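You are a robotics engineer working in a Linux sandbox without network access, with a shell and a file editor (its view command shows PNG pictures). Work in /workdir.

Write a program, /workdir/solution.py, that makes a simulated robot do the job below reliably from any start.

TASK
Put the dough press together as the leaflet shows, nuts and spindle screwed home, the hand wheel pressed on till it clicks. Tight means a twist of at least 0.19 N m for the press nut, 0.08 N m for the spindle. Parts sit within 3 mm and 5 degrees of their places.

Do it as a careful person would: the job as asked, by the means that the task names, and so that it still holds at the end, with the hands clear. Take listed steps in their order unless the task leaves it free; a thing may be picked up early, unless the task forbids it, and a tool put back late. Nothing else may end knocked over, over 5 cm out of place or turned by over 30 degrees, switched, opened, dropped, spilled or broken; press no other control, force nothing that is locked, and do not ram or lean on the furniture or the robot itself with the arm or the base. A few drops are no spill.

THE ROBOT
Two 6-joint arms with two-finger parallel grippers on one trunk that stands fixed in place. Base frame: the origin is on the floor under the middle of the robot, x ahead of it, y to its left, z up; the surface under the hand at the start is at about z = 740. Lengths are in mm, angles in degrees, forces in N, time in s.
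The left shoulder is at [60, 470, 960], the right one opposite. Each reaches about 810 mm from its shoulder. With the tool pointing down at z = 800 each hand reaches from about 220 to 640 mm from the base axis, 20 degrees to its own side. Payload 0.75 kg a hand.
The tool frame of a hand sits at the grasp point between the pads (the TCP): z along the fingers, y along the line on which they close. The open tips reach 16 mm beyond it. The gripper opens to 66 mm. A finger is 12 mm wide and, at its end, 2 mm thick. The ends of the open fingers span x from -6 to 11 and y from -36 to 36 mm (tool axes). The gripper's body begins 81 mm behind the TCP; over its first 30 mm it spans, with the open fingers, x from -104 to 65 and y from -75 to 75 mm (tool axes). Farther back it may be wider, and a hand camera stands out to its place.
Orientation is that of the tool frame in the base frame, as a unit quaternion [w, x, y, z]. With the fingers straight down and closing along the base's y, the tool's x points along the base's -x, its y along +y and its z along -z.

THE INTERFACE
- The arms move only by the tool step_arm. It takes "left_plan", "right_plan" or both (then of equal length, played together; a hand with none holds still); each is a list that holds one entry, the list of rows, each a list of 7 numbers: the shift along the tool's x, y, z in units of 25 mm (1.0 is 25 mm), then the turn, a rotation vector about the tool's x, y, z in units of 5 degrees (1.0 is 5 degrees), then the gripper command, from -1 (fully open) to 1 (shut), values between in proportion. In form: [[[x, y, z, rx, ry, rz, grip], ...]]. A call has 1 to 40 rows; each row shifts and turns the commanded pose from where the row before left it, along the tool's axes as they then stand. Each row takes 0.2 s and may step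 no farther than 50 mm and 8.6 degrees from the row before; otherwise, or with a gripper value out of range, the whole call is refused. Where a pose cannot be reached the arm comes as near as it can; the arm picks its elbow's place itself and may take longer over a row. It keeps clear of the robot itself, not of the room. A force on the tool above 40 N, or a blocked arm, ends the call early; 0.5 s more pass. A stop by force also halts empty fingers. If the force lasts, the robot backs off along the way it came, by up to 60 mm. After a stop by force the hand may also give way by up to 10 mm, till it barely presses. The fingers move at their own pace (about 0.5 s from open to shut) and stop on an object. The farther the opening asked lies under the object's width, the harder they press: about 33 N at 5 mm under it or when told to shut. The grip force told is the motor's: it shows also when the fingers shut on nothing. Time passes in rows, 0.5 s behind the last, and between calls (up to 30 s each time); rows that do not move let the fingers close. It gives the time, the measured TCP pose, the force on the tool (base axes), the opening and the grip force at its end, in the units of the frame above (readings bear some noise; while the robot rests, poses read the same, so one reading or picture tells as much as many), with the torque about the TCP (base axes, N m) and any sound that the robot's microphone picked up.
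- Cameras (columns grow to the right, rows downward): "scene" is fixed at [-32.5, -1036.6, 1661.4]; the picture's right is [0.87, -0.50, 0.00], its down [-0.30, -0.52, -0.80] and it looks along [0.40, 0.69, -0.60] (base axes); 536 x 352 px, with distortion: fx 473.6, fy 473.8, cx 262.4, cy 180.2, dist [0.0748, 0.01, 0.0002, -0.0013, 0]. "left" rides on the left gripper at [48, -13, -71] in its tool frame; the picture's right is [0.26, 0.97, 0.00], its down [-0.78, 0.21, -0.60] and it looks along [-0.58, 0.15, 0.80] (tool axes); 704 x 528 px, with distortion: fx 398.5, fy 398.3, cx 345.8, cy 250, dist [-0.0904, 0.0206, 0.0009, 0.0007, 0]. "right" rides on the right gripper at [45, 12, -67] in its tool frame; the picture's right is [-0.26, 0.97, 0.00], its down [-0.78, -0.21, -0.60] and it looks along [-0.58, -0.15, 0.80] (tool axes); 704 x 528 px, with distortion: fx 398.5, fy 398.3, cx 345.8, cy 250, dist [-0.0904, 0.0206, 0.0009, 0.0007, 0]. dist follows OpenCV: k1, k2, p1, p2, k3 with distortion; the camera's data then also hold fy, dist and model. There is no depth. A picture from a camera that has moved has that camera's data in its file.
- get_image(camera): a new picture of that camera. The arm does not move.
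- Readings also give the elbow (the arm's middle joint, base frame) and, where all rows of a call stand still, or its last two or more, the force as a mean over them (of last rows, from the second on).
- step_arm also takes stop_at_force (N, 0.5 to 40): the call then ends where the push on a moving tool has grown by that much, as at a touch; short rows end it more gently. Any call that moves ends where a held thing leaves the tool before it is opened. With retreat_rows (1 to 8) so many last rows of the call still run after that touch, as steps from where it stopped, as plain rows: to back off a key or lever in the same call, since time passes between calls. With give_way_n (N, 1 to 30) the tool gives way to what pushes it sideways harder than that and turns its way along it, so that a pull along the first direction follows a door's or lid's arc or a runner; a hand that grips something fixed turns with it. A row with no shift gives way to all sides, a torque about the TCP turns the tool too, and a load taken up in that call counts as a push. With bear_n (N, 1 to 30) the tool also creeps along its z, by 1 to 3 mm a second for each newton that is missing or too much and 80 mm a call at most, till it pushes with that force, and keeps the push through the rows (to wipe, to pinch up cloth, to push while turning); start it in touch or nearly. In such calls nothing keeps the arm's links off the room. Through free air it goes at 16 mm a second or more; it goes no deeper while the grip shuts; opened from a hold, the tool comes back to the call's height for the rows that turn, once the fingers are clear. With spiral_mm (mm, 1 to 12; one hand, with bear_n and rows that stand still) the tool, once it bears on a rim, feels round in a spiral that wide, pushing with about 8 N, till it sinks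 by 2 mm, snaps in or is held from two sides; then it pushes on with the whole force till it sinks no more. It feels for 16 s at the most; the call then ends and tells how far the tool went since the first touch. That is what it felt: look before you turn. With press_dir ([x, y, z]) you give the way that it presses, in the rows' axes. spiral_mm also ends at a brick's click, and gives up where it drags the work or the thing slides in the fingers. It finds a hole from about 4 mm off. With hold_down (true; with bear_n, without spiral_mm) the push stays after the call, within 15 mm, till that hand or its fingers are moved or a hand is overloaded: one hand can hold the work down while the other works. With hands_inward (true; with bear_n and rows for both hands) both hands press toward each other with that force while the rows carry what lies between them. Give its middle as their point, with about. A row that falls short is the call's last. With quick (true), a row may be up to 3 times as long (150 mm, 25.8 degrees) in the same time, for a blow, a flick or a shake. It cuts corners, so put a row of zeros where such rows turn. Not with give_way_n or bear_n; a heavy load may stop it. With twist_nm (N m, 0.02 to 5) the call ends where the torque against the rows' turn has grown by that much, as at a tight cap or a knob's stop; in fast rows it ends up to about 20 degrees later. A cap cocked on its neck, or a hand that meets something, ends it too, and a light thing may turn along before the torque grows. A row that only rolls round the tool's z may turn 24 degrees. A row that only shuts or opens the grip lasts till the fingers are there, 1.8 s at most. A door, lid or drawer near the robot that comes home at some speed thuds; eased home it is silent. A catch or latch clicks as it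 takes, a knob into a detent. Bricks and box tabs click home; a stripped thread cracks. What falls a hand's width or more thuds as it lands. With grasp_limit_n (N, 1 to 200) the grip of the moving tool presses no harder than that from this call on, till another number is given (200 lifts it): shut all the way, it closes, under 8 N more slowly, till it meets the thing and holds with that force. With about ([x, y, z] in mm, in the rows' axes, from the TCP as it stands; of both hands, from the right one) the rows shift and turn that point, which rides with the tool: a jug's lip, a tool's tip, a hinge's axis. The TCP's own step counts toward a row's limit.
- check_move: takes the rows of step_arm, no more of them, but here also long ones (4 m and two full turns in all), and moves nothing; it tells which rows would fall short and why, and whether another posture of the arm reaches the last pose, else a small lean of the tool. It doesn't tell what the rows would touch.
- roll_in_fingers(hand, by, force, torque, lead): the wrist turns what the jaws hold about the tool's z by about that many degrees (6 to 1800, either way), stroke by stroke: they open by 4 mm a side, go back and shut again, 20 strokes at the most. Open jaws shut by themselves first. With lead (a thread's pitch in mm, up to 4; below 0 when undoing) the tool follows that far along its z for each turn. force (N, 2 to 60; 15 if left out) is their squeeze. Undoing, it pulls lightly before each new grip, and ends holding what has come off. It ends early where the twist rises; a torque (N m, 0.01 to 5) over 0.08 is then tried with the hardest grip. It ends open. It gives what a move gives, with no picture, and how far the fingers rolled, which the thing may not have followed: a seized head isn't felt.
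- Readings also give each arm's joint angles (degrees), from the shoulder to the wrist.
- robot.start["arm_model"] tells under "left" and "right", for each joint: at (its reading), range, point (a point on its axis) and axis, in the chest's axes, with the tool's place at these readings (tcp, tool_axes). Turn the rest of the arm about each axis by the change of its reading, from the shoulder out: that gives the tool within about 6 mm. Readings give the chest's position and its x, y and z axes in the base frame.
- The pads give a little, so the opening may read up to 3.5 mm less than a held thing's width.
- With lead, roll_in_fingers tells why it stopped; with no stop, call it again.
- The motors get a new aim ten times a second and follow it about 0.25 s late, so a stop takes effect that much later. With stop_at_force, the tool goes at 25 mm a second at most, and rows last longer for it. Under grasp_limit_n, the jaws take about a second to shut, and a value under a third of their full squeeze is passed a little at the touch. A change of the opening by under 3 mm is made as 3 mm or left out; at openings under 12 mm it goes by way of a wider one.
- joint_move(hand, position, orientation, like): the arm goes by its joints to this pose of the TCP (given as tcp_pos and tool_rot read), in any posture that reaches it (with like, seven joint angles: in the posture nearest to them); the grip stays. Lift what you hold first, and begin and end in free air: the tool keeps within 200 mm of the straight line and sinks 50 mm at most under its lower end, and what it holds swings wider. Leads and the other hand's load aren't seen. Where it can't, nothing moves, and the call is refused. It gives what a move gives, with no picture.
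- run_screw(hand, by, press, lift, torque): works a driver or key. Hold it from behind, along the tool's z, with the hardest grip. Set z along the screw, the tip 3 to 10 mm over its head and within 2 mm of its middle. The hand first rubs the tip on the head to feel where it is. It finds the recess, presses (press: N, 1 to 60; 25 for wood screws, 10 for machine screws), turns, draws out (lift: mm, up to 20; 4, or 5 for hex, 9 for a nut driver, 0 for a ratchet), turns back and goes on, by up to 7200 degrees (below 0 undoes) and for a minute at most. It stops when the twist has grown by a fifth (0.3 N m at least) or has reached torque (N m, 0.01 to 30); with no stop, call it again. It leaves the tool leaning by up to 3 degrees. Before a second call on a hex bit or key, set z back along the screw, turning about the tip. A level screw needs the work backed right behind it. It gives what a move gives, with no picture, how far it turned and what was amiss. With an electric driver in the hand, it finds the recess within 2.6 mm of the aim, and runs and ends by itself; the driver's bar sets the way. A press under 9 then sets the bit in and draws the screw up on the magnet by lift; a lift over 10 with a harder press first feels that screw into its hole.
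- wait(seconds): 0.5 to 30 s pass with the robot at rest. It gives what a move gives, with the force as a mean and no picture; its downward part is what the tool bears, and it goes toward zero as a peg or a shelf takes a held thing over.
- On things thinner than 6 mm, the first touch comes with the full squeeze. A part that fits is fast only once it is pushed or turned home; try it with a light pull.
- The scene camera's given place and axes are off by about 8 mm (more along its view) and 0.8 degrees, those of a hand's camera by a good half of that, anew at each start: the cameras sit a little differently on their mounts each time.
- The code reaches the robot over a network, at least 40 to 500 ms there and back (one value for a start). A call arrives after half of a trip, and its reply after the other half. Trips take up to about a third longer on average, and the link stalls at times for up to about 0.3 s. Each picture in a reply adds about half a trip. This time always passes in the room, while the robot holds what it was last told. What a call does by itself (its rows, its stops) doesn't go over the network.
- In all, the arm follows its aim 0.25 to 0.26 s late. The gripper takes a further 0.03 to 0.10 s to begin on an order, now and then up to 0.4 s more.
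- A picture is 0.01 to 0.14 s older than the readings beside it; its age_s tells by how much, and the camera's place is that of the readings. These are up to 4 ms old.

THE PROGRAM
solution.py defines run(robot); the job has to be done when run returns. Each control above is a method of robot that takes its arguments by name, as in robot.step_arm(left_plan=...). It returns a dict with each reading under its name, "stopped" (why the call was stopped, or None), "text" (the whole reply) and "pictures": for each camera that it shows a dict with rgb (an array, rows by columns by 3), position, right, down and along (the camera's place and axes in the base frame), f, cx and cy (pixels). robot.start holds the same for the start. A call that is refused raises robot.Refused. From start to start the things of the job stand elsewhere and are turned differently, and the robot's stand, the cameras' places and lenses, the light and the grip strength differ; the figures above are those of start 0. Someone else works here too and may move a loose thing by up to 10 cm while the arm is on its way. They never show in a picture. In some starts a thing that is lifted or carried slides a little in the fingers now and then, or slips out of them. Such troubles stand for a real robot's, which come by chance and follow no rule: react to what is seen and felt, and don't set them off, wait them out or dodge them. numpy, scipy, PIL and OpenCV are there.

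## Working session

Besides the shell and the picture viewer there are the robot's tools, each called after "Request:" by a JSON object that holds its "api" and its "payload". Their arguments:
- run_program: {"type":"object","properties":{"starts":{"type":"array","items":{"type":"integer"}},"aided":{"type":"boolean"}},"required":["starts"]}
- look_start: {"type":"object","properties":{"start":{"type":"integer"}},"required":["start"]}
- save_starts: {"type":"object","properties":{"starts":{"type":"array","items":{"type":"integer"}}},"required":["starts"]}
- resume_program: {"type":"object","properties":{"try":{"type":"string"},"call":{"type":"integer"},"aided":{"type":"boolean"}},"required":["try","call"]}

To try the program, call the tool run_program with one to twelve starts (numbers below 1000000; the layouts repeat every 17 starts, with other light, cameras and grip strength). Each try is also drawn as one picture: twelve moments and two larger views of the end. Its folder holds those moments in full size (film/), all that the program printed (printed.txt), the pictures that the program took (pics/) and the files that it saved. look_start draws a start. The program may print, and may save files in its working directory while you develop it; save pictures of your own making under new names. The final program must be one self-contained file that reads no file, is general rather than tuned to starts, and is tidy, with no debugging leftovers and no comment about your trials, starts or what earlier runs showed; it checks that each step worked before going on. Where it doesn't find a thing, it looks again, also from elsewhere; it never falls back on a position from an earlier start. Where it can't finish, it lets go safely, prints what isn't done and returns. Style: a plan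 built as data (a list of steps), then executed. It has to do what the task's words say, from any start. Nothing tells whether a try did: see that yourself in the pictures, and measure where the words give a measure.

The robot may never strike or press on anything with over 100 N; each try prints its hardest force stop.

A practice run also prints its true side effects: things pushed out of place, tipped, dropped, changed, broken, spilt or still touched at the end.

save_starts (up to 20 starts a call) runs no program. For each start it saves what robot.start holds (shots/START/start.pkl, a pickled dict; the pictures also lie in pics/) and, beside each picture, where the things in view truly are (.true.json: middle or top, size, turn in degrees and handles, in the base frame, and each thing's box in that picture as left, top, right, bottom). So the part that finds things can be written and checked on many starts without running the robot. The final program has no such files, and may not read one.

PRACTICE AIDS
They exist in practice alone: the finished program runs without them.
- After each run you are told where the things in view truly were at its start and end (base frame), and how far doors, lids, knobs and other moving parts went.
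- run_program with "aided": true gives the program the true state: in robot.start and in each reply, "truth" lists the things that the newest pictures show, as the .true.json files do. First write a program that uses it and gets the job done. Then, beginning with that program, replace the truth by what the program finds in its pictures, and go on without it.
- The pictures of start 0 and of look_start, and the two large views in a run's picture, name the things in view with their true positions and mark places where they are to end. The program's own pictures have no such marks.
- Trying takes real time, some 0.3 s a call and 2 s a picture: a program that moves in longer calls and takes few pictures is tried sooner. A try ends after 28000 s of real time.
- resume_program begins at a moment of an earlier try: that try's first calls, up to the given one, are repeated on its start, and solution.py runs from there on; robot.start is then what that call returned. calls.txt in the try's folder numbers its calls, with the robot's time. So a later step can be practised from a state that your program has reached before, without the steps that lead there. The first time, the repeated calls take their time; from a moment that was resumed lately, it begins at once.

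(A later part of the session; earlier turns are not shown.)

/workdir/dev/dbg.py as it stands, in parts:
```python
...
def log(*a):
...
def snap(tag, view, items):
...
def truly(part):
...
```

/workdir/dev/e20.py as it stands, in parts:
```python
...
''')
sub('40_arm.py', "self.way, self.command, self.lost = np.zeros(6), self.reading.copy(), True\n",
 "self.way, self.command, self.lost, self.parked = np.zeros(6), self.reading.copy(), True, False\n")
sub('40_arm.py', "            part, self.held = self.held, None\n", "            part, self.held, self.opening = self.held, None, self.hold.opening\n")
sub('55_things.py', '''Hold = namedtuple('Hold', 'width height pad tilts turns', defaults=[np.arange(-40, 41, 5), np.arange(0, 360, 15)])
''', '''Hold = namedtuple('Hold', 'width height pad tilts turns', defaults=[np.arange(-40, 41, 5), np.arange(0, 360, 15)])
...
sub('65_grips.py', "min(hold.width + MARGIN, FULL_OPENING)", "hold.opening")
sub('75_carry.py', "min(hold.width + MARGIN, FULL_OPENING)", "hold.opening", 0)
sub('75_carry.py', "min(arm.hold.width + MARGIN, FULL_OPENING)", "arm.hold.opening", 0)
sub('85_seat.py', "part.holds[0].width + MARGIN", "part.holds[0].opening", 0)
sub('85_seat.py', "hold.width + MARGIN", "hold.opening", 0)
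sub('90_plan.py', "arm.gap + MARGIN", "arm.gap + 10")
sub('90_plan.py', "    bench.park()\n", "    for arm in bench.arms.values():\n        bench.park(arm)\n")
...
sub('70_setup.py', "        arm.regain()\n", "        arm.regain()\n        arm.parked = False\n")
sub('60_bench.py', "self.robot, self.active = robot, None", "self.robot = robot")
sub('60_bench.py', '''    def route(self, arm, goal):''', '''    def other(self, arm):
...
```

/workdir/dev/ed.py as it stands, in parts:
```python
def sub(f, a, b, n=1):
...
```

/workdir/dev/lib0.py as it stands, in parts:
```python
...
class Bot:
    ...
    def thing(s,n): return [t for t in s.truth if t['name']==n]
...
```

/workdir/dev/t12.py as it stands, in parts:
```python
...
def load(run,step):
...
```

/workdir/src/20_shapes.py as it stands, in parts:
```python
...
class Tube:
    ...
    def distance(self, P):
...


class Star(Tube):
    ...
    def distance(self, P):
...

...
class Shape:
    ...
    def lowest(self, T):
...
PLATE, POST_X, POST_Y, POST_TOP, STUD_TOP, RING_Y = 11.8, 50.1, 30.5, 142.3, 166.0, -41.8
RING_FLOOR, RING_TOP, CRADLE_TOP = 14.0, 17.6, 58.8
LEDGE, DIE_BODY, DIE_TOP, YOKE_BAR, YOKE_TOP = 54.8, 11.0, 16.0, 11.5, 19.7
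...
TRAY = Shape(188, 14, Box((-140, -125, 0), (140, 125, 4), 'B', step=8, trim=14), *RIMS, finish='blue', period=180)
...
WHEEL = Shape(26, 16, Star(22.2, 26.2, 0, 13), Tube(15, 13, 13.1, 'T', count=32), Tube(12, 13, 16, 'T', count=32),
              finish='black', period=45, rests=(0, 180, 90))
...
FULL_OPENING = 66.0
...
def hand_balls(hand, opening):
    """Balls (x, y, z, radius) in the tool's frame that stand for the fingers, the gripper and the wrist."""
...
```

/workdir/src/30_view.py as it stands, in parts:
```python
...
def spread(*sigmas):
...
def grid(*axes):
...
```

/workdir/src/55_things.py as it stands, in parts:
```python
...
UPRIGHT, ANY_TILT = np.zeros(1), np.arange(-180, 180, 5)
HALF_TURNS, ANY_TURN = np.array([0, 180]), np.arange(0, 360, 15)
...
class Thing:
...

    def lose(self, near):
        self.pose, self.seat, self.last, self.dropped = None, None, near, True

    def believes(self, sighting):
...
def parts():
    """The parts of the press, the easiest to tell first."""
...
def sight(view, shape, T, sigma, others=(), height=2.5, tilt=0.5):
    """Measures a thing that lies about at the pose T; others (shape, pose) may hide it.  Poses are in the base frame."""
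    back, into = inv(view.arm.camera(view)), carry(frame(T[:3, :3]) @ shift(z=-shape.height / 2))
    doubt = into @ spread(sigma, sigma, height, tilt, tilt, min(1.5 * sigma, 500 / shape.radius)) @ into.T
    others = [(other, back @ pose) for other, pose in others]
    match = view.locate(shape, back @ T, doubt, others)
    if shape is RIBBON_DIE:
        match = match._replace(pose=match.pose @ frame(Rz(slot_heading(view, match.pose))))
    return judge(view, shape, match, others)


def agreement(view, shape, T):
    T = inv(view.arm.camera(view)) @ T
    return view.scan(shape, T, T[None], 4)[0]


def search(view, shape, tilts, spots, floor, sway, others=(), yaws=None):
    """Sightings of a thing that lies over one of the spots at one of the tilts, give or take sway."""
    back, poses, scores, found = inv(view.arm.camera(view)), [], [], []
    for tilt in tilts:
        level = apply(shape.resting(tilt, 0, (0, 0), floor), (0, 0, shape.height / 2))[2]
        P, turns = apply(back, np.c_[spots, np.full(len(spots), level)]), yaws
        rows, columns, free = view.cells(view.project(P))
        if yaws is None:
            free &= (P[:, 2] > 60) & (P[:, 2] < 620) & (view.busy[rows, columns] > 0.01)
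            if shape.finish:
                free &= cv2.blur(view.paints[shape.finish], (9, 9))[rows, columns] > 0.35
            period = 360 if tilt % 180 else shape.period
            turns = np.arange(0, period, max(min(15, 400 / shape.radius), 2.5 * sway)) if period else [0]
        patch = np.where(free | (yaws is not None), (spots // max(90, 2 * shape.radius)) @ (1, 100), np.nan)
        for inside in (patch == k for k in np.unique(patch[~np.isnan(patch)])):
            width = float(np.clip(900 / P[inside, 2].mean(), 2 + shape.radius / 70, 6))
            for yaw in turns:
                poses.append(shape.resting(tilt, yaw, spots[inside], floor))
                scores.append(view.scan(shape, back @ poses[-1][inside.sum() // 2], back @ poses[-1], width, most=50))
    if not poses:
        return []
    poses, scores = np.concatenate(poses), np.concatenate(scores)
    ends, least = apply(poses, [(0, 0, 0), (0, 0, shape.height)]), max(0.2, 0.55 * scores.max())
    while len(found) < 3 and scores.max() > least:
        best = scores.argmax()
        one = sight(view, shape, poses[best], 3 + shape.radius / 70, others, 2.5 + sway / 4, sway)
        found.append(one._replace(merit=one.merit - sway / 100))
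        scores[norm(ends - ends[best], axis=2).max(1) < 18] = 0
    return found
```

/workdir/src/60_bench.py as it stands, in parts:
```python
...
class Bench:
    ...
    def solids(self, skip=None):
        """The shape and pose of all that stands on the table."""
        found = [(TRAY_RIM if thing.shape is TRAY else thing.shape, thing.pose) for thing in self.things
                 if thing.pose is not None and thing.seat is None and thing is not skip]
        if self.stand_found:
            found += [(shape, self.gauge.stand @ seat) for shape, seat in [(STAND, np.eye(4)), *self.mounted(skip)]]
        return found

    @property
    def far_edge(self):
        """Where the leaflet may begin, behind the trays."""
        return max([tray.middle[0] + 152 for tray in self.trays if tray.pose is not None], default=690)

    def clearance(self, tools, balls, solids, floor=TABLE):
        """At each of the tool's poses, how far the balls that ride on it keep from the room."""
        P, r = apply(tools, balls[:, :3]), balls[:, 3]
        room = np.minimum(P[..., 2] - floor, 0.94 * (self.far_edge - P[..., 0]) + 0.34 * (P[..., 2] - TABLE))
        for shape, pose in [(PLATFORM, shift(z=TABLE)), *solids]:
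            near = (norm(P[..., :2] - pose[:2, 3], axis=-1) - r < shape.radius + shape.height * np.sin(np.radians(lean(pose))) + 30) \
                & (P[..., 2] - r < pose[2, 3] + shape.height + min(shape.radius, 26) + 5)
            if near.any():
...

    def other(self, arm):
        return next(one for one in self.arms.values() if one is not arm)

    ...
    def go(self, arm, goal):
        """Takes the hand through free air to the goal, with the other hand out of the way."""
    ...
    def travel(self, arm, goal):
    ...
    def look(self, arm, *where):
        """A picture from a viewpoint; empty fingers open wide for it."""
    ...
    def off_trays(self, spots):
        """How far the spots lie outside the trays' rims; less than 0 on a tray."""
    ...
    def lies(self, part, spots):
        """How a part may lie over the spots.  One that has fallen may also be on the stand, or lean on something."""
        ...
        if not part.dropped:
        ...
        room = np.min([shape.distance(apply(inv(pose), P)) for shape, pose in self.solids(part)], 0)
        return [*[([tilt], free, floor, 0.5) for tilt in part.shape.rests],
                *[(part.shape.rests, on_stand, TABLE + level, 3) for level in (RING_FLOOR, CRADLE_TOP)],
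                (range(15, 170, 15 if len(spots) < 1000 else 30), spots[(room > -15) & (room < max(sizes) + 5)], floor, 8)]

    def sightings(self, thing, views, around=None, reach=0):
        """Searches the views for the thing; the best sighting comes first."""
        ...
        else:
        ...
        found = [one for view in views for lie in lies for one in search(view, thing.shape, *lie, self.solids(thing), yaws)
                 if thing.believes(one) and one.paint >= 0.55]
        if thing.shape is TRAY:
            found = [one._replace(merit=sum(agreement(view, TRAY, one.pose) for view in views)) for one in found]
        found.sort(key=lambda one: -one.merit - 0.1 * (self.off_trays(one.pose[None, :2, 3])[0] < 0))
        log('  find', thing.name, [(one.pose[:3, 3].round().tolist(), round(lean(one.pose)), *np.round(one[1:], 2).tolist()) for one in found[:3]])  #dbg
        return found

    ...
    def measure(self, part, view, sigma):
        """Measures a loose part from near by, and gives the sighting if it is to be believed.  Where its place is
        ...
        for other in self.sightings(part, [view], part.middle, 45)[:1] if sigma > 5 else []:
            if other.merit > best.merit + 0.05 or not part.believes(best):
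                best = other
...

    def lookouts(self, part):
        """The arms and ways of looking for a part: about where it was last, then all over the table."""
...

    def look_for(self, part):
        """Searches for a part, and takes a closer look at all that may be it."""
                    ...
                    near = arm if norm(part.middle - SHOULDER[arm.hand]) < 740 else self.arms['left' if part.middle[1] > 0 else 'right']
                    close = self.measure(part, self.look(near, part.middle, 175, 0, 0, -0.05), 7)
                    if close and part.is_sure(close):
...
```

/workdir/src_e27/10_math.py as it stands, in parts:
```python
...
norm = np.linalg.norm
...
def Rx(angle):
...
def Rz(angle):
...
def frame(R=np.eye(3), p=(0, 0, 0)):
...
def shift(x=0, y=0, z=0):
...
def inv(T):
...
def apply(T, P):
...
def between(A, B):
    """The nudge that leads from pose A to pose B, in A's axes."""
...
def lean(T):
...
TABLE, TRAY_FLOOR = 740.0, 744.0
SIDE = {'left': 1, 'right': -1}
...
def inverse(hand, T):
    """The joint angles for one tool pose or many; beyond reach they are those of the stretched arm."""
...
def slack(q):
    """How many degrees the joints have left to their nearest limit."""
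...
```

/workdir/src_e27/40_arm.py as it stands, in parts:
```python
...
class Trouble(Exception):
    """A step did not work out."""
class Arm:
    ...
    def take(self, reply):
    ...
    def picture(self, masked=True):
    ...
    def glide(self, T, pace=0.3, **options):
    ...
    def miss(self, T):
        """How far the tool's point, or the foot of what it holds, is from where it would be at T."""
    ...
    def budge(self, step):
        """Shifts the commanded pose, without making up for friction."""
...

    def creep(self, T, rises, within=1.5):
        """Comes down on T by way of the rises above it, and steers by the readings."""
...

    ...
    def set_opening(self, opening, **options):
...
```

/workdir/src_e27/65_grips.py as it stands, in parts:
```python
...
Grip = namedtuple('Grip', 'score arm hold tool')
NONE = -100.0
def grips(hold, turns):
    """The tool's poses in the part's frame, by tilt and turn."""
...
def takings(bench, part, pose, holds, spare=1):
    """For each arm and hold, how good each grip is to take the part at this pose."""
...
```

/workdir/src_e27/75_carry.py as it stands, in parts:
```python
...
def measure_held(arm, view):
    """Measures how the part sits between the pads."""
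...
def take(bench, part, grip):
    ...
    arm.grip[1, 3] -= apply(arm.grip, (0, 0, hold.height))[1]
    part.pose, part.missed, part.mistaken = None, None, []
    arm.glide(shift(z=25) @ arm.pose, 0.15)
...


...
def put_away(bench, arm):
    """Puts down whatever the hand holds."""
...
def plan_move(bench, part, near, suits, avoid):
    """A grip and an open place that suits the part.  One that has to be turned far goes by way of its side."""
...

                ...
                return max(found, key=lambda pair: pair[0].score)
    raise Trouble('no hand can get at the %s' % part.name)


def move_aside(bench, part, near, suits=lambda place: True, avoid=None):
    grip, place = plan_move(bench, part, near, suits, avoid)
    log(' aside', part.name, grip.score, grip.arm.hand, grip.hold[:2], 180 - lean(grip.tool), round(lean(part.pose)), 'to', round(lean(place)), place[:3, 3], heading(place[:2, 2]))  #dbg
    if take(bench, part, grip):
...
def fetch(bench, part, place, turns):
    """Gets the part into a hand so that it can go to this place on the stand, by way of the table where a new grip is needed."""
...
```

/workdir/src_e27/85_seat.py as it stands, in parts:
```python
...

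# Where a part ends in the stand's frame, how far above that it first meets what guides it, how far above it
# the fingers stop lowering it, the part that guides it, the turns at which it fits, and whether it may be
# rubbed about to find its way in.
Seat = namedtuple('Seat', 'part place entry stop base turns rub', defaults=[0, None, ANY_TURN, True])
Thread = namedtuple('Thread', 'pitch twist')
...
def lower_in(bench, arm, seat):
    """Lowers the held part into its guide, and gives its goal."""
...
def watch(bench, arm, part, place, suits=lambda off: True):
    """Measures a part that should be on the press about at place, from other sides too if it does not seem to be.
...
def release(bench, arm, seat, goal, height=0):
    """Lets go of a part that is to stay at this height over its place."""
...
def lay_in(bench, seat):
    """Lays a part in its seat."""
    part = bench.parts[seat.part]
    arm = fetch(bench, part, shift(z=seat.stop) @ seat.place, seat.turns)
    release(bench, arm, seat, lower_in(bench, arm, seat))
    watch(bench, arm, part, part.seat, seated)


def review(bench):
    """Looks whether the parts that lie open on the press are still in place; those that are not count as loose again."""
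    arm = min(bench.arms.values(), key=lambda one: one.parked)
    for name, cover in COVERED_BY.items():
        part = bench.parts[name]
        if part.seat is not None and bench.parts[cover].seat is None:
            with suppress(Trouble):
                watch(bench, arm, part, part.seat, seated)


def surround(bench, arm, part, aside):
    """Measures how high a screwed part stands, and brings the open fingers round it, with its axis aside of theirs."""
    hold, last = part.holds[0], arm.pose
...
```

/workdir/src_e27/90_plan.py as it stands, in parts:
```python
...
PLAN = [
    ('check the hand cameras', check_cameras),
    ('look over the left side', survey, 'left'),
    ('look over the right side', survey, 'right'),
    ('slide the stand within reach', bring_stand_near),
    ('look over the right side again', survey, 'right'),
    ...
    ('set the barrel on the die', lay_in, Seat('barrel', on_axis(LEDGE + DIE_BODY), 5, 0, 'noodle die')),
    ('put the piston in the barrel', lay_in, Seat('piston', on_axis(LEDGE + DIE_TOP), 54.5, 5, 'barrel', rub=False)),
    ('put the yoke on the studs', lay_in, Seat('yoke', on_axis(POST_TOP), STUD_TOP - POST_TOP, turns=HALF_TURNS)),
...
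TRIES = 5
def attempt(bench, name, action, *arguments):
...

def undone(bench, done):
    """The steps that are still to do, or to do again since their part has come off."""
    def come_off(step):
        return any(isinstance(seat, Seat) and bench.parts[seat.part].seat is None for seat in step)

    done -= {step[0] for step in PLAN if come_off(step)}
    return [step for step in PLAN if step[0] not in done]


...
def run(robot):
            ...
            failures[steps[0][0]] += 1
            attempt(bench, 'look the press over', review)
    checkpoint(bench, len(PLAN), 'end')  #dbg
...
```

```bash
cd /workdir; cp -r src src_e28; cd dev; cat ed.py; cat > e29.py <<'EOF'
from ed import *
# --- choosing among ways of lying
sub('55_things.py', """def agreement(view, shape, T):""", """def weight(sighting):
    \"\"\"Of two ways of lying that fit a picture alike, the one that accounts for more of its edges weighs more.\"\"\"
    return sighting.merit + 0.4 * np.log(sighting.seen + 1)


def agreement(view, shape, T):""")
sub('55_things.py', """        found.append(one._replace(merit=one.merit - sway / 100))
""", """        found.append(one._replace(merit=one.merit - (sway + max(floor - 2 - shape.lowest(one.pose), 0)) / 100))
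""")
sub('55_things.py', """tilt, tilt, min(1.5 * sigma, 500 / shape.radius)) @ into.T""", """tilt, tilt, turn) @ into.T""")
sub('55_things.py', """    doubt = into @ spread(sigma, sigma""", """    turn = 15 if shape is WHEEL else min(1.5 * sigma, 500 / shape.radius)
    doubt = into @ spread(sigma, sigma""")
sub('60_bench.py', """        return [*[([tilt], free, floor, 0.5) for tilt in part.shape.rests],
                *[(part.shape.rests, on_stand, TABLE + level, 3) for level in (RING_FLOOR, CRADLE_TOP)],
""", """        levels = [RING_FLOOR, CRADLE_TOP] + [POST_TOP + YOKE_BAR] * (self.parts['yoke'].seat is not None)
        return [*[([tilt], free, floor, 0.5) for tilt in part.shape.rests],
                *[(part.shape.rests, on_stand, TABLE + level, 3) for level in levels],
""")
sub('60_bench.py', """    def sightings(self, thing, views""", """    def is_taken(self, thing, pose):
        \"\"\"Whether something else fills the room that the thing would take at this pose.\"\"\"
        core = apply(pose, thing.shape.core)
        return any((shape.distance(apply(inv(T), core)) < -0.5).mean() > 0.3 for shape, T in self.solids(thing))

    def sightings(self, thing, views""")
sub('60_bench.py', """                 if thing.believes(one) and one.paint >= 0.55]
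        if thing.shape is TRAY:
            found = [one._replace(merit=sum(agreement(view, TRAY, one.pose) for view in views)) for one in found]
        found.sort(key=lambda one: -one.merit - 0.1 * (self.off_trays(one.pose[None, :2, 3])[0] < 0))
""", """                 if thing.believes(one) and one.paint >= 0.55]
        if thing.shape is TRAY:
            return sorted(found, key=lambda one: -sum(agreement(view, TRAY, one.pose) for view in views))
        found = [one for one in found if not self.is_taken(thing, one.pose)]
        found.sort(key=lambda one: -(weight(one) if thing.dropped else one.merit) - 0.1 * (self.off_trays(one.pose[None, :2, 3])[0] < 0))
""")
sub('60_bench.py', """            if other.merit > best.merit + 0.05 or not part.believes(best):""", """            if weight(other) > weight(best) + 0.05 or not part.believes(best):""")
sub('60_bench.py', """    def lookouts(self, part):""", """    def inspect(self, arm, part):
        \"\"\"Takes a close look at what may be the part.  One that has fallen should show alike from a second side.\"\"\"
        first = self.measure(part, self.look(arm, part.middle, 175, 0, 0, -0.05), 7)
        if not first or not part.dropped:
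            return first
        for roll in (75, -75):
            view = self.look(arm, part.middle, 175, 0, roll, -0.05)
            second = sight(view, part.shape, first.pose, 2.5, self.solids(part), 2.5, 2)
            log('  second side', second[1:], between(first.pose, second.pose))  #dbg
            snap('side', view, [(part.shape, second.pose)])  #dbg
            if part.believes(second) and norm(between(first.pose, second.pose)[:3]) < 8:
                return first
        return first._replace(quality=0, merit=first.merit - 1)

    def lookouts(self, part):""")
sub('60_bench.py', """close = self.measure(part, self.look(near, part.middle, 175, 0, 0, -0.05), 7)""", """close = self.inspect(near, part)""")
# --- a part that fell into its seat
sub('85_seat.py', """# Where a part ends in the stand's frame, how far above that it first meets what guides it, how far above it
# the fingers stop lowering it, the part that guides it, the turns at which it fits, and whether it may be
# rubbed about to find its way in.
Seat = namedtuple('Seat', 'part place entry stop base turns rub', defaults=[0, None, ANY_TURN, True])""",
"""# Where a part ends in the stand's frame, how far above that it first meets what guides it, how far above it
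# the fingers stop lowering it, the part that guides it, the turns at which it fits, whether it may be
# rubbed about to find its way in, and how far it sinks by itself once it is let go.
Seat = namedtuple('Seat', 'part place entry stop base turns rub fall', defaults=[0, None, ANY_TURN, True, 0])""")
sub('90_plan.py', "5, 'barrel', rub=False)", "5, 'barrel', rub=False, fall=5)")
sub('85_seat.py', """    part = bench.parts[seat.part]
    arm = fetch(bench, part, shift(z=seat.stop) @ seat.place, seat.turns)
    release(bench, arm, seat, lower_in(bench, arm, seat))
    watch(bench, arm, part, part.seat, seated)


def review(bench):
    \"\"\"Looks whether the parts that lie open on the press are still in place; those that are not count as loose again.\"\"\"
    arm = min(bench.arms.values(), key=lambda one: one.parked)
""", """    part = bench.parts[seat.part]
    if part.seat is None:
        arm = fetch(bench, part, shift(z=seat.stop) @ seat.place, seat.turns)
        release(bench, arm, seat, lower_in(bench, arm, seat))
    watch(bench, bench.at_work, part, part.seat, seated)


def review(bench, seats):
    \"\"\"Looks whether a part that slipped has fallen into its seat, and whether the parts that lie open on the press
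    are still in place; those that are not count as loose again.\"\"\"
    arm = bench.at_work
    for seat in seats:
        part, place = bench.parts[seat.part], shift(z=seat.stop - seat.fall) @ seat.place
        if part.is_lost and norm(part.last[:2] - (bench.gauge.stand @ place)[:2, 3]) < 45 and arm.held is not part:
            with suppress(Trouble):
                watch(bench, arm, part, place, lambda off: norm(off[:3]) < 3.5 and norm(off[3:5]) < 5)
                part.seat, part.pose = place, bench.gauge.stand @ place
""")
sub('60_bench.py', """    def other(self, arm):""", """    @property
    def at_work(self):
        return min(self.arms.values(), key=lambda arm: arm.parked)

    def other(self, arm):""")
sub('55_things.py', """    def lose(self, near):""", """    @property
    def is_lost(self):
        return self.dropped and self.pose is None and self.seat is None and self.last is not None

    def lose(self, near):""")
sub('90_plan.py', """def undone(bench, done):
    \"\"\"The steps that are still to do, or to do again since their part has come off.\"\"\"
    def come_off(step):
        return any(isinstance(seat, Seat) and bench.parts[seat.part].seat is None for seat in step)

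    done -= {step[0] for step in PLAN if come_off(step)}
""", """def seats(step):
    return [item for item in step if isinstance(item, Seat)]


def undone(bench, done):
    \"\"\"The steps that are still to do, or to do again since their part has come off.\"\"\"
    done -= {step[0] for step in PLAN for seat in seats(step) if bench.parts[seat.part].seat is None}
""")
sub('90_plan.py', "attempt(bench, 'look the press over', review)", "attempt(bench, 'look the press over', review, seats(steps[0]))")
# --- turning over
sub('75_carry.py', """    raise Trouble('no hand can get at the %s' % part.name)


def move_aside(bench, part, near, suits=lambda place: True, avoid=None):
    grip, place = plan_move(bench, part, near, suits, avoid)
""", """    raise beyond_reach(part)


def beyond_reach(part):
    \"\"\"Gives up a place where no hand can get at the part; it is looked for elsewhere first.\"\"\"
    part.mistaken.append(part.middle)
    part.pose = None
    return Trouble('no hand can get at the %s' % part.name)


def plan_meeting(giver, taker, tilt):
    \"\"\"Where one hand holds its part out to the other, and the other's grip on it, at this tilt, clear of the first one's fingers.\"\"\"
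    part, hold = giver.held, [hold for hold in giver.held.holds if hold.tilts is not UPRIGHT][-1]
    tools = grips(hold._replace(tilts=[tilt]), hold.turns)[0]
    mine, theirs = hand_balls(taker.hand, hold.opening), hand_balls(giver.hand, giver.hold.opening)
    gaps = norm(apply(giver.grip @ tools, mine[:, :3])[:, :, None] - theirs[:, :3], axis=-1) - mine[:, 3:] - theirs[:, 3]
    tools = tools[gaps.min((1, 2)) > gaps.min((1, 2)).max() - 0.5]
    x, z, swing, dip, turn = grid((300, 350, 400), (1090, 1140, 1190, 1240), np.arange(-40, 41, 20), (-20, 0, 20), ANY_TURN).T
    poses = frame(Rz(swing) @ Rx(tilt + dip - 90 * SIDE[taker.hand]) @ Rz(turn), np.c_[x, 0 * x, z])
    joints = np.minimum(slack(inverse(giver.hand, poses @ inv(giver.grip)))[:, None], slack(inverse(taker.hand, poses[:, None] @ tools)))
    upward = np.minimum((poses @ inv(giver.grip))[:, None, 2, 0], (poses[:, None] @ tools)[..., 2, 0])
    score = np.minimum(joints, 12) + 6 * upward - z[:, None] / 40
    best = np.unravel_index(score.argmax(), score.shape)
    log('  meeting', poses[best[0]][:3, 3], swing[best[0]], dip[best[0]], 'joints', joints[best], 'up', upward[best], 'gap', gaps.min((1, 2)).max())  #dbg
    return poses[best[0]], hold, tools[best[1]]


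def hand_over(bench, giver, tilt=0):
    \"\"\"Passes the held part to the other hand, which takes it from its top.\"\"\"
    part, taker = giver.held, bench.other(giver)
    pose, hold, tool = plan_meeting(giver, taker, tilt)
    bench.go(giver, pose @ inv(giver.grip))
    measure_held(giver, giver.picture())
    pose, taker.parked, taker.opening = giver.pose @ giver.grip, False, FULL_OPENING
    bench.travel(taker, pose @ tool @ shift(z=-85))
    for _ in range(3):
        for back, sigma in ((50, 8), (26, 3), (0, 1.5)):
            view = taker.picture()
            sighting = sight(view, part.shape, pose, sigma, (), sigma, sigma / 2)
            log('  offered', sighting[1:], (sighting.pose - pose)[:3, 3], between(pose, sighting.pose)[3:])  #dbg
            snap('offered', view, [(part.shape, sighting.pose)])  #dbg
            pose, taker.opening = sighting.pose if sighting.quality > part.least - 0.1 else pose, hold.opening
            taker.steer(pose @ tool @ shift(z=-back))
        taker.set_opening(0)
        log('  closed', part.name, taker.gap, between(pose @ tool, taker.pose))  #dbg
        if -6 < taker.gap - hold.width < 1.7:
            giver.held, taker.held, taker.hold, taker.grip = None, part, hold, inv(tool)
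            giver.set_opening(giver.hold.opening)
            giver.glide(giver.pose @ shift(z=-70), 0.2, free=False)
            measure_held(taker, view := taker.picture())
            snap('held', view, [(part.shape, taker.pose @ taker.grip)])  #dbg
            return
        taker.set_opening(FULL_OPENING)
        taker.glide(taker.pose @ shift(z=-85), 0.2, free=False)
    raise Trouble('the %s cannot be passed on' % part.name)


def turn_over(bench, part):
    \"\"\"Rights a part that lies upside down: one hand takes it as it lies, the other takes it over and puts it down.\"\"\"
    for spare in (1, 0, -1):
        arm, hold, scores = max(takings(bench, part, part.pose, part.grabs, spare), key=lambda way: way[2].max())
        if scores.max() > NONE:
            log(' turn over', part.name, scores.max(), arm.hand, hold[:2], hold.tilts[np.unravel_index(scores.argmax(), scores.shape)[0]])  #dbg
            if take(bench, part, Grip(0, arm, hold, grips(hold, hold.turns)[np.unravel_index(scores.argmax(), scores.shape)])):
                hand_over(bench, arm)
                put_away(bench, bench.other(arm))
            return
    raise beyond_reach(part)


def move_aside(bench, part, near, suits=lambda place: True, avoid=None):
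    if lean(part.pose) > 130:
        return turn_over(bench, part)
    grip, place = plan_move(bench, part, near, suits, avoid)
""")
sub('40_arm.py', """    def creep(self, T, rises""", """    def steer(self, T):
        \"\"\"Goes straight to T, and makes up for what the readings then show to be missing.\"\"\"
        self.glide(T, 0.12, free=False)
        for _ in range(3):
            log('   steer', self.miss(T), between(self.pose, T)[3:])  #dbg
            if norm(self.miss(T)) > 1.2:
                self.budge(0.7 * self.miss(T))

    def creep(self, T, rises""")
EOF
python e29.py; cd ..; python dev/build.py; python dev/smoke.py | tail -2; cat dev/build.py
```

```text
def sub(f, a, b, n=1):
    p = '/workdir/src/' + f.removesuffix('.py') + '.py'; s = open(p).read()
    assert s.count(a) >= 1, (f, a)
    open(p, 'w').write(s.replace(a, b) if n == 0 else s.replace(a, b, n))
def cut(f, a, b, new):
    p = '/workdir/src/' + f.removesuffix('.py') + '.py'; s = open(p).read()
    i = s.index(a); j = len(s) if b is None else s.index(b, i)
    open(p, 'w').write(s[:i] + new + s[j:])
2250 lines
Trying to check the hand cameras: the left camera does not show the fingers
Not done: check the hand cameras; look over the left side; look over the right side; slide the stand within reach; look over the right side again; look over the left side again; lay the noodle die in the cradle; lay the ribbon die in its ring; set the barrel on the die; put the piston in the barrel; put the yoke on the studs; screw the first nut home; screw the second nut home; screw the spindle home; press the hand wheel on
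import glob, sys, re
mode = sys.argv[1] if len(sys.argv) > 1 else 'dev'
s = ''.join(open(f).read() for f in sorted(glob.glob('/workdir/src/*.py')))
if mode == 'final':
    s = ''.join(l for l in s.splitlines(True) if not l.rstrip().endswith('#dbg'))
else:
    s += open('/workdir/dev/dbg.py').read()
    import os
    s += '\nSTOP = %s\n' % os.environ.get('STOP', 99)
    s += 'INJECT = %s\n' % os.environ.get('INJECT', 0)
    if mode != 'dev':
        d = glob.glob('/workdir/runs/%s*' % mode)[0]
        s += '\nRESUME = %r\n' % ('%s/state_%02d.pkl' % (d, int(sys.argv[2])))
        import pickle; print(d, 'calls', pickle.load(open('%s/state_%02d.pkl' % (d, int(sys.argv[2])), 'rb'))['calls'])
compile(s, 'solution.py', 'exec')
open('/workdir/solution.py', 'w').write(s)
print(len(s.splitlines()), 'lines')
```

```bash
cd /workdir/dev; cat > e30.py <<'EOF'
from ed import *
sub('75_carry.py', "part.pose, part.missed, part.mistaken = None, None, []", "part.pose, part.last, part.missed, part.mistaken = None, None, None, []")
sub('85_seat.py', " < 45 and arm.held is not part:", " < 45:")
EOF
python e30.py; cat >> dbg.py <<'EOF'
def flip_test(bench, name):
    part = bench.parts[name]
    for arm in bench.arms.values():
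        if arm.held: put_away(bench, arm)
    for _ in range(4):
        if part.pose is None: bench.look_for(part)
        if lean(part.pose) > 130: break
        arm, hold, scores = max(takings(bench, part, part.pose, part.grabs, 0), key=lambda way: way[2].max())
        if take(bench, part, Grip(0, arm, hold, grips(hold, hold.turns)[np.unravel_index(scores.argmax(), scores.shape)])):
            hand_over(bench, arm, 180); put_away(bench, bench.other(arm))
            part.lose(part.last); log('FLIPPED', name)
    for _ in range(4):
        if part.pose is None: bench.look_for(part)
        if lean(part.pose) < 30: break
        move_aside(bench, part, (400, 260 * SIDE[part.hand]))
    log('RIGHTED', name, part.pose is not None and lean(part.pose), truly(part))
if os.environ.get('NEVER') or 'TEST=flip' == '@TEST@':
    PLAN[3:] = [('flip ' + n, flip_test, n) for n in ('ribbon die', 'first nut', 'yoke', 'hand wheel', 'noodle die')]; TRIES = 2
EOF
sed -i "s|    s += open('/workdir/dev/dbg.py').read()|    import os; s += open('/workdir/dev/dbg.py').read().replace('@TEST@', 'TEST=' + os.environ.get('TEST', ''))|" build.py
cd ..; TEST=flip python dev/build.py; python dev/smoke.py | tail -1
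cat > dev/t23.py <<'EOF'
from t12 import *
b=load('022_start50',6)
for name in ('ribbon die','first nut','yoke','hand wheel'):
  p=b.parts[name]
  for hand in SIDE:
    for tilt in (180,150,-140):
      a=b.arms[hand]; h=p.grabs[0]; a.held,a.hold,a.grip=p,h,inv(grips(h._replace(tilts=[tilt]),h.turns)[0,0])
      t=time.process_time(); pose,hold,tool=plan_meeting(a,b.other(a),0)
      print(name,hand,tilt,inverse(hand,pose@inv(a.grip)).round(),inverse(b.other(a).hand,pose@tool).round(),round(time.process_time()-t,2)); a.held=None
EOF
cd dev; python t23.py
```

```text
2268 lines
Not done: check the hand cameras; look over the left side; look over the right side; flip ribbon die; flip first nut; flip yoke; flip hand wheel; flip noodle die
  meeting [ 400.    0. 1090.] 0 0 joints 11.26524316711685 up 0.7071067811865475 gap 35.16046198273649
ribbon die left 180 [ 38.  21.  95. 109.  56.  13.] [ 37.  19.  98. 109.  58. 102.] 0.02
  meeting [ 300.    0. 1090.] 0 -20 joints 22.53060657447928 up 0.6644630243886748 gap 31.875324798101712
ribbon die left 150 [ 42.  18.  98.  97.  70. 105.] [ 47.   2. 106.  80.  40.  40.] 0.01
  meeting [ 300.    0. 1090.] 40 20 joints 12.558325461973666 up 0.5797694655894312 gap 28.819807595491
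ribbon die left -140 [  84.   20.   99. -103.   72.   -4.] [ 40.  37.  83. 107. 100.  31.] 0.01
  meeting [ 400.    0. 1090.] 0 0 joints 11.26524316711685 up 0.7071067811865475 gap 35.16046198273649
ribbon die right 180 [ 38.  21.  95. 109.  56.  13.] [ 37.  19.  98. 109.  58. 102.] 0.01
  meeting [ 300.    0. 1090.] 0 20 joints 22.530606574479293 up 0.6644630243886744 gap 31.875324798101712
ribbon die right 150 [ 42.  18.  98.  97.  70. 105.] [ 47.   2. 106.  80.  40.  40.] 0.02
  meeting [ 300.    0. 1090.] -40 -20 joints 12.558325461973666 up 0.5797694655894317 gap 28.819807595491
ribbon die right -140 [  84.   20.   99. -103.   72.   -4.] [ 40.  37.  83. 107. 100.  31.] 0.01
  meeting [ 400.    0. 1090.] 0 0 joints 11.215433587537078 up 0.7071067811865475 gap 16.365934921709083
first nut left 180 [ 38.  21.  94. 109.  56.  14.] [ 37.  19.  98. 109.  58. 102.] 0.01
  meeting [ 300.    0. 1090.] 0 -20 joints 22.476734646658457 up 0.6644630243886748 gap 14.237072432090674
first nut left 150 [ 42.  18.  97.  98.  70. 105.] [ 47.   2. 106.  80.  40.  40.] 0.01
  meeting [ 300.    0. 1090.] 40 20 joints 12.558325461973666 up 0.5797694655894312 gap 12.37775448601499
first nut left -140 [  84.   20.   98. -103.   72.   -4.] [ 40.  37.  83. 107. 100.  31.] 0.02
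  meeting [ 400.    0. 1090.] 0 0 joints 11.215433587537078 up 0.7071067811865475 gap 16.365934921709083
first nut right 180 [ 38.  21.  94. 109.  56.  14.] [ 37.  19.  98. 109.  58. 102.] 0.02
  meeting [ 300.    0. 1090.] 0 20 joints 22.476734646658457 up 0.6644630243886744 gap 14.237072432090674
first nut right 150 [ 42.  18.  97.  98.  70. 105.] [ 47.   2. 106.  80.  40.  40.] 0.02
  meeting [ 300.    0. 1090.] -40 -20 joints 12.558325461973666 up 0.5797694655894317 gap 12.37775448601499
first nut right -140 [  84.   20.   98. -103.   72.   -4.] [ 40.  37.  83. 107. 100.  31.] 0.02
  meeting [ 400.    0. 1090.] 0 0 joints 11.26524316711685 up 0.7071067811865475 gap 17.92696247883021
yoke left 180 [ 38.  21.  95. 109.  56.  13.] [ 36.  18. 100. 108.  59. 102.] 0.02
  meeting [ 300.    0. 1090.] 0 -20 joints 22.48407293552131 up 0.6644630243886748 gap 17.647504111096083
yoke left 150 [ 42.  18.  98.  98.  70. 105.] [ 46.   1. 107.  80.  41.  40.] 0.02
  meeting [ 300.    0. 1090.] 40 20 joints 13.085738670085718 up 0.5797694655894312 gap 16.251929704980153
yoke left -140 [  84.   20.   99. -103.   72.   -4.] [ 39.  37.  83. 107. 101.  31.] 0.02
  meeting [ 400.    0. 1090.] 0 0 joints 11.26524316711685 up 0.7071067811865475 gap 17.92696247883021
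yoke right 180 [ 38.  21.  95. 109.  56.  13.] [ 36.  18. 100. 108.  59. 102.] 0.02
  meeting [ 300.    0. 1090.] 0 20 joints 22.48407293552131 up 0.6644630243886744 gap 17.647504111096083
yoke right 150 [ 42.  18.  98.  98.  70. 105.] [ 46.   1. 107.  80.  41.  40.] 0.02
  meeting [ 300.    0. 1090.] -40 -20 joints 13.085738670085718 up 0.5797694655894317 gap 16.251929704980153
yoke right -140 [  84.   20.   99. -103.   72.   -4.] [ 39.  37.  83. 107. 101.  31.] 0.02
  meeting [ 400.    0. 1090.] 0 0 joints 11.229612980307138 up 0.6087614290087208 gap 33.066775828822564
hand wheel left 180 [ 38.  21.  95. 109.  56.   6.] [ 37.  19.  98. 109.  58.  95.] 0.01
  meeting [ 300.    0. 1090.] 0 -20 joints 21.266400361699212 up 0.6664187110850626 gap 30.128657417335614
hand wheel left 150 [ 41.  20.  96.  99.  74. 111.] [ 47.   3. 106.  81.  40.  47.] 0.01
  meeting [ 300.    0. 1090.] 40 20 joints 12.452312228545281 up 0.4953195672294757 gap 27.07409177227681
hand wheel left -140 [ 85.  20.  95. -97.  72.  -4.] [ 40.  37.  83. 108. 100.  39.] 0.01
  meeting [ 400.    0. 1090.] 0 0 joints 11.229612980307138 up 0.6087614290087207 gap 33.066775828822564
hand wheel right 180 [ 38.  21.  95. 109.  56.   6.] [ 37.  19.  98. 109.  58.  95.] 0.01
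  meeting [ 300.    0. 1090.] 0 20 joints 21.266400361699212 up 0.6664187110850626 gap 30.128657417335614
hand wheel right 150 [ 41.  20.  96.  99.  74. 111.] [ 47.   3. 106.  81.  40.  47.] 0.01
  meeting [ 300.    0. 1090.] -40 -20 joints 12.452312228545281 up 0.4953195672294758 gap 27.07409177227681
hand wheel right -140 [ 85.  20.  95. -97.  72.  -4.] [ 40.  37.  83. 108. 100.  39.] 0.01
```

Request:
{"api": "run_program", "payload": {"starts": [50,51,54,55], "aided": true}}

```text
start 50: the program ran to its end; ended at 716 s after 355 calls; force stops 0; side effects: none; picture: runs/024_start50/film.png
truly, at the start (base frame, mm): press stand middle [566.0, -25.0, 823.0], turned -91.0 degrees; ribbon die middle [485.0, 324.0, 752.0], turned -150.0 degrees; noodle die middle [480.0, 214.0, 752.0], turned -84.0 degrees; press barrel middle [622.0, 314.0, 773.0], turned -118.0 degrees; piston middle [622.0, 222.0, 776.0], turned -14.0 degrees; yoke middle [636.0, -361.0, 754.0], turned -122.0 degrees; press nut middle [396.0, -228.0, 747.0], turned -75.0 degrees; press nut middle [459.0, -133.0, 747.0], turned 15.0 degrees; spindle middle [586.0, -206.0, 754.0], turned 1.0 degrees; hand wheel middle [458.0, -392.0, 752.0], turned -136.0 degrees; yoke tray middle [551.0, -314.0, 752.0], turned -91.0 degrees; barrel tray middle [544.0, 281.0, 747.0], turned -84.0 degrees
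truly, at the end (base frame, mm): press stand middle [566.0, -25.0, 823.0], turned -91.0 degrees; ribbon die middle [565.0, 255.0, 752.0], turned -161.0 degrees; noodle die middle [480.0, 214.0, 752.0], turned -84.0 degrees; press barrel middle [622.0, 315.0, 773.0], turned -118.0 degrees; piston middle [622.0, 222.0, 776.0], turned -14.0 degrees; yoke middle [605.0, -344.0, 754.0], turned -165.0 degrees; press nut middle [458.0, -232.0, 751.0], turned -45.0 degrees; press nut middle [459.0, -133.0, 747.0], turned 15.0 degrees; spindle middle [587.0, -216.0, 754.0], turned -73.0 degrees; hand wheel middle [458.0, -392.0, 752.0], turned -136.0 degrees; teal t-shirt middle [516.0, 545.0, 775.0], its own corners (two of the hem, then the upper outer ends) [[582.0, 541.0, 741.0], [524.0, 540.0, 741.0], [482.0, 639.0, 741.0], [571.0, 467.0, 746.0]], the middle of its top edge [429.0, 546.0, 748.0], 19% lying open; yoke tray middle [551.0, -314.0, 752.0], turned -91.0 degrees; barrel tray middle [544.0, 281.0, 747.0], turned -84.0 degrees; blue tea towel middle [540.0, -627.0, 761.0], its own corners [[530.0, -572.0, 741.0], [611.0, -721.0, 741.0], [559.0, -717.0, 757.0], [444.0, -517.0, 741.0]], 23% lying open; orange dish cloth middle [285.0, -721.0, 752.0], its own corners [[243.0, -702.0, 741.0], [205.0, -744.0, 740.0], [378.0, -819.0, 741.0], [359.0, -644.0, 741.0]], 46% lying open
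Trying to flip yoke: the yoke cannot be passed on
Trying to flip yoke: the yoke cannot be passed on
Not done: flip yoke; flip hand wheel; flip noodle die

start 51: the program ran to its end; ended at 999 s after 462 calls; force stops 0; side effects: none; picture: runs/024_start51/film.png
truly, at the start (base frame, mm): press stand middle [506.0, -119.0, 823.0], turned -80.0 degrees; ribbon die middle [588.0, 91.0, 752.0], turned 26.0 degrees; noodle die middle [490.0, 117.0, 752.0], turned 48.0 degrees; press barrel middle [580.0, 191.0, 773.0], turned -80.0 degrees; piston middle [527.0, 284.0, 776.0], turned 67.0 degrees; yoke middle [628.0, -446.0, 754.0], turned 92.0 degrees; press nut middle [439.0, -369.0, 751.0], turned 23.0 degrees; press nut middle [450.0, -246.0, 747.0], turned -75.0 degrees; spindle middle [541.0, -306.0, 754.0], turned 165.0 degrees; hand wheel middle [542.0, -478.0, 752.0], turned -48.0 degrees; yoke tray middle [520.0, -402.0, 752.0], turned -88.0 degrees; barrel tray middle [521.0, 186.0, 747.0], turned -92.0 degrees; press leaflet middle [780.0, -110.0, 873.0], turned -90.0 degrees
truly, at the end (base frame, mm): press stand middle [506.0, -119.0, 823.0], turned -80.0 degrees; ribbon die middle [436.0, 171.0, 752.0], turned -150.0 degrees; noodle die middle [485.0, 110.0, 752.0], turned 48.0 degrees; press barrel middle [580.0, 192.0, 773.0], turned -80.0 degrees; piston middle [527.0, 285.0, 776.0], turned 67.0 degrees; yoke middle [325.0, -91.0, 750.0], turned 150.0 degrees; press nut middle [440.0, -369.0, 751.0], turned 23.0 degrees; press nut middle [398.0, -17.0, 747.0], turned 106.0 degrees; spindle middle [542.0, -303.0, 754.0], turned 109.0 degrees; hand wheel middle [578.0, -368.0, 752.0], turned -77.0 degrees; teal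 t-shirt middle [466.0, 445.0, 775.0], its own corners (two of the hem, then the upper outer ends) [[532.0, 441.0, 741.0], [474.0, 440.0, 741.0], [432.0, 539.0, 741.0], [521.0, 367.0, 746.0]], the middle of its top edge [379.0, 446.0, 748.0], 19% lying open; yoke tray middle [521.0, -402.0, 752.0], turned -88.0 degrees; barrel tray middle [522.0, 187.0, 747.0], turned -92.0 degrees; blue tea towel middle [490.0, -727.0, 761.0], its own corners [[480.0, -672.0, 741.0], [561.0, -821.0, 741.0], [509.0, -817.0, 757.0], [394.0, -617.0, 741.0]], 23% lying open; pink t-shirt middle [685.0, 454.0, 774.0], its own corners (two of the hem, then the upper outer ends) [[705.0, 500.0, 741.0], [701.0, 434.0, 741.0], [711.0, 365.0, 741.0], [649.0, 525.0, 741.0]], the middle of its top edge [693.0, 416.0, 796.0], 18% lying open
The press is put together.

start 54: the program ran to its end; ended at 691 s after 355 calls; force stops 0; side effects: none; picture: runs/024_start54/film.png
truly, at the start (base frame, mm): press stand middle [591.0, -7.0, 823.0], turned -129.0 degrees; ribbon die middle [463.0, 281.0, 752.0], turned -132.0 degrees; noodle die middle [473.0, 201.0, 752.0], turned -178.0 degrees; press barrel middle [542.0, 173.0, 773.0], turned -1.0 degrees; piston middle [670.0, 205.0, 776.0], turned -177.0 degrees; yoke middle [629.0, -268.0, 754.0], turned -124.0 degrees; press nut middle [467.0, -291.0, 751.0], turned 180.0 degrees; press nut middle [303.0, -198.0, 747.0], turned -73.0 degrees; spindle middle [530.0, -246.0, 754.0], turned 126.0 degrees; yoke tray middle [560.0, -290.0, 752.0], turned -90.0 degrees; barrel tray middle [560.0, 260.0, 747.0], turned -88.0 degrees
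truly, at the end (base frame, mm): press stand middle [591.0, -7.0, 823.0], turned -129.0 degrees; ribbon die middle [543.0, 241.0, 752.0], turned 15.0 degrees; noodle die middle [473.0, 201.0, 752.0], turned -178.0 degrees; press barrel middle [542.0, 173.0, 773.0], turned -1.0 degrees; piston middle [670.0, 205.0, 776.0], turned -177.0 degrees; yoke middle [405.0, -11.0, 750.0], turned -168.0 degrees; press nut middle [466.0, -213.0, 751.0], turned -179.0 degrees; press nut middle [303.0, -198.0, 747.0], turned -73.0 degrees; spindle middle [528.0, -248.0, 754.0], turned -178.0 degrees; hand wheel middle [503.0, -368.0, 752.0], turned -135.0 degrees; teal t-shirt middle [516.0, 545.0, 775.0], its own corners (two of the hem, then the upper outer ends) [[582.0, 541.0, 741.0], [524.0, 540.0, 741.0], [481.0, 640.0, 741.0], [571.0, 467.0, 746.0]], the middle of its top edge [429.0, 546.0, 748.0], 19% lying open; blue tea towel middle [540.0, -626.0, 761.0], its own corners [[530.0, -572.0, 741.0], [611.0, -721.0, 741.0], [559.0, -716.0, 757.0], [444.0, -517.0, 741.0]], 23% lying open; yoke tray middle [560.0, -290.0, 752.0], turned -90.0 degrees; orange dish cloth middle [285.0, -721.0, 752.0], its own corners [[243.0, -702.0, 741.0], [206.0, -744.0, 740.0], [379.0, -819.0, 741.0], [359.0, -644.0, 741.0]], 46% lying open; barrel tray middle [560.0, 260.0, 747.0], turned -88.0 degrees
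Trying to flip yoke: the yoke cannot be passed on
Trying to flip yoke: the yoke cannot be passed on
Not done: flip yoke; flip hand wheel; flip noodle die

start 55: the program ran to its end; ended at 693 s after 358 calls; force stops 0; side effects: none; picture: runs/024_start55/film.png
truly, at the start (base frame, mm): press stand middle [511.0, -8.0, 823.0], turned -15.0 degrees; ribbon die middle [499.0, 382.0, 752.0], turned 41.0 degrees; noodle die middle [505.0, 223.0, 752.0], turned -23.0 degrees; press barrel middle [581.0, 363.0, 773.0], turned -107.0 degrees; piston middle [653.0, 230.0, 776.0], turned 73.0 degrees; yoke middle [668.0, -264.0, 754.0], turned -104.0 degrees; press nut middle [370.0, -221.0, 747.0], turned -29.0 degrees; press nut middle [480.0, -209.0, 751.0], turned 21.0 degrees; spindle middle [592.0, -266.0, 754.0], turned -35.0 degrees; hand wheel middle [493.0, -356.0, 752.0], turned 98.0 degrees; yoke tray middle [570.0, -279.0, 752.0], turned -88.0 degrees; barrel tray middle [553.0, 287.0, 747.0], turned -90.0 degrees
truly, at the end (base frame, mm): press stand middle [511.0, -8.0, 823.0], turned -15.0 degrees; ribbon die middle [589.0, 218.0, 752.0], turned 119.0 degrees; noodle die middle [505.0, 223.0, 752.0], turned -23.0 degrees; press barrel middle [581.0, 363.0, 773.0], turned -107.0 degrees; piston middle [653.0, 230.0, 776.0], turned 73.0 degrees; yoke middle [344.0, 5.0, 750.0], turned 25.0 degrees; press nut middle [370.0, -221.0, 747.0], turned -29.0 degrees; press nut middle [479.0, -198.0, 751.0], turned -164.0 degrees; spindle middle [591.0, -268.0, 754.0], turned -89.0 degrees; hand wheel middle [493.0, -355.0, 752.0], turned 98.0 degrees; teal t-shirt middle [516.0, 545.0, 775.0], its own corners (two of the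 hem, then the upper outer ends) [[582.0, 541.0, 741.0], [524.0, 540.0, 741.0], [482.0, 639.0, 741.0], [571.0, 467.0, 746.0]], the middle of its top edge [429.0, 546.0, 748.0], 19% lying open; barrel tray middle [553.0, 287.0, 747.0], turned -90.0 degrees; blue tea towel middle [540.0, -627.0, 761.0], its own corners [[530.0, -572.0, 741.0], [611.0, -721.0, 741.0], [559.0, -717.0, 757.0], [444.0, -517.0, 741.0]], 23% lying open; orange dish cloth middle [285.0, -721.0, 752.0], its own corners [[243.0, -702.0, 741.0], [205.0, -744.0, 740.0], [378.0, -819.0, 741.0], [359.0, -644.0, 741.0]], 46% lying open; yoke tray middle [570.0, -279.0, 752.0], turned -88.0 degrees
Trying to flip yoke: the yoke cannot be passed on
Trying to flip yoke: the yoke cannot be passed on
Not done: flip yoke; flip hand wheel; flip noodle die
```

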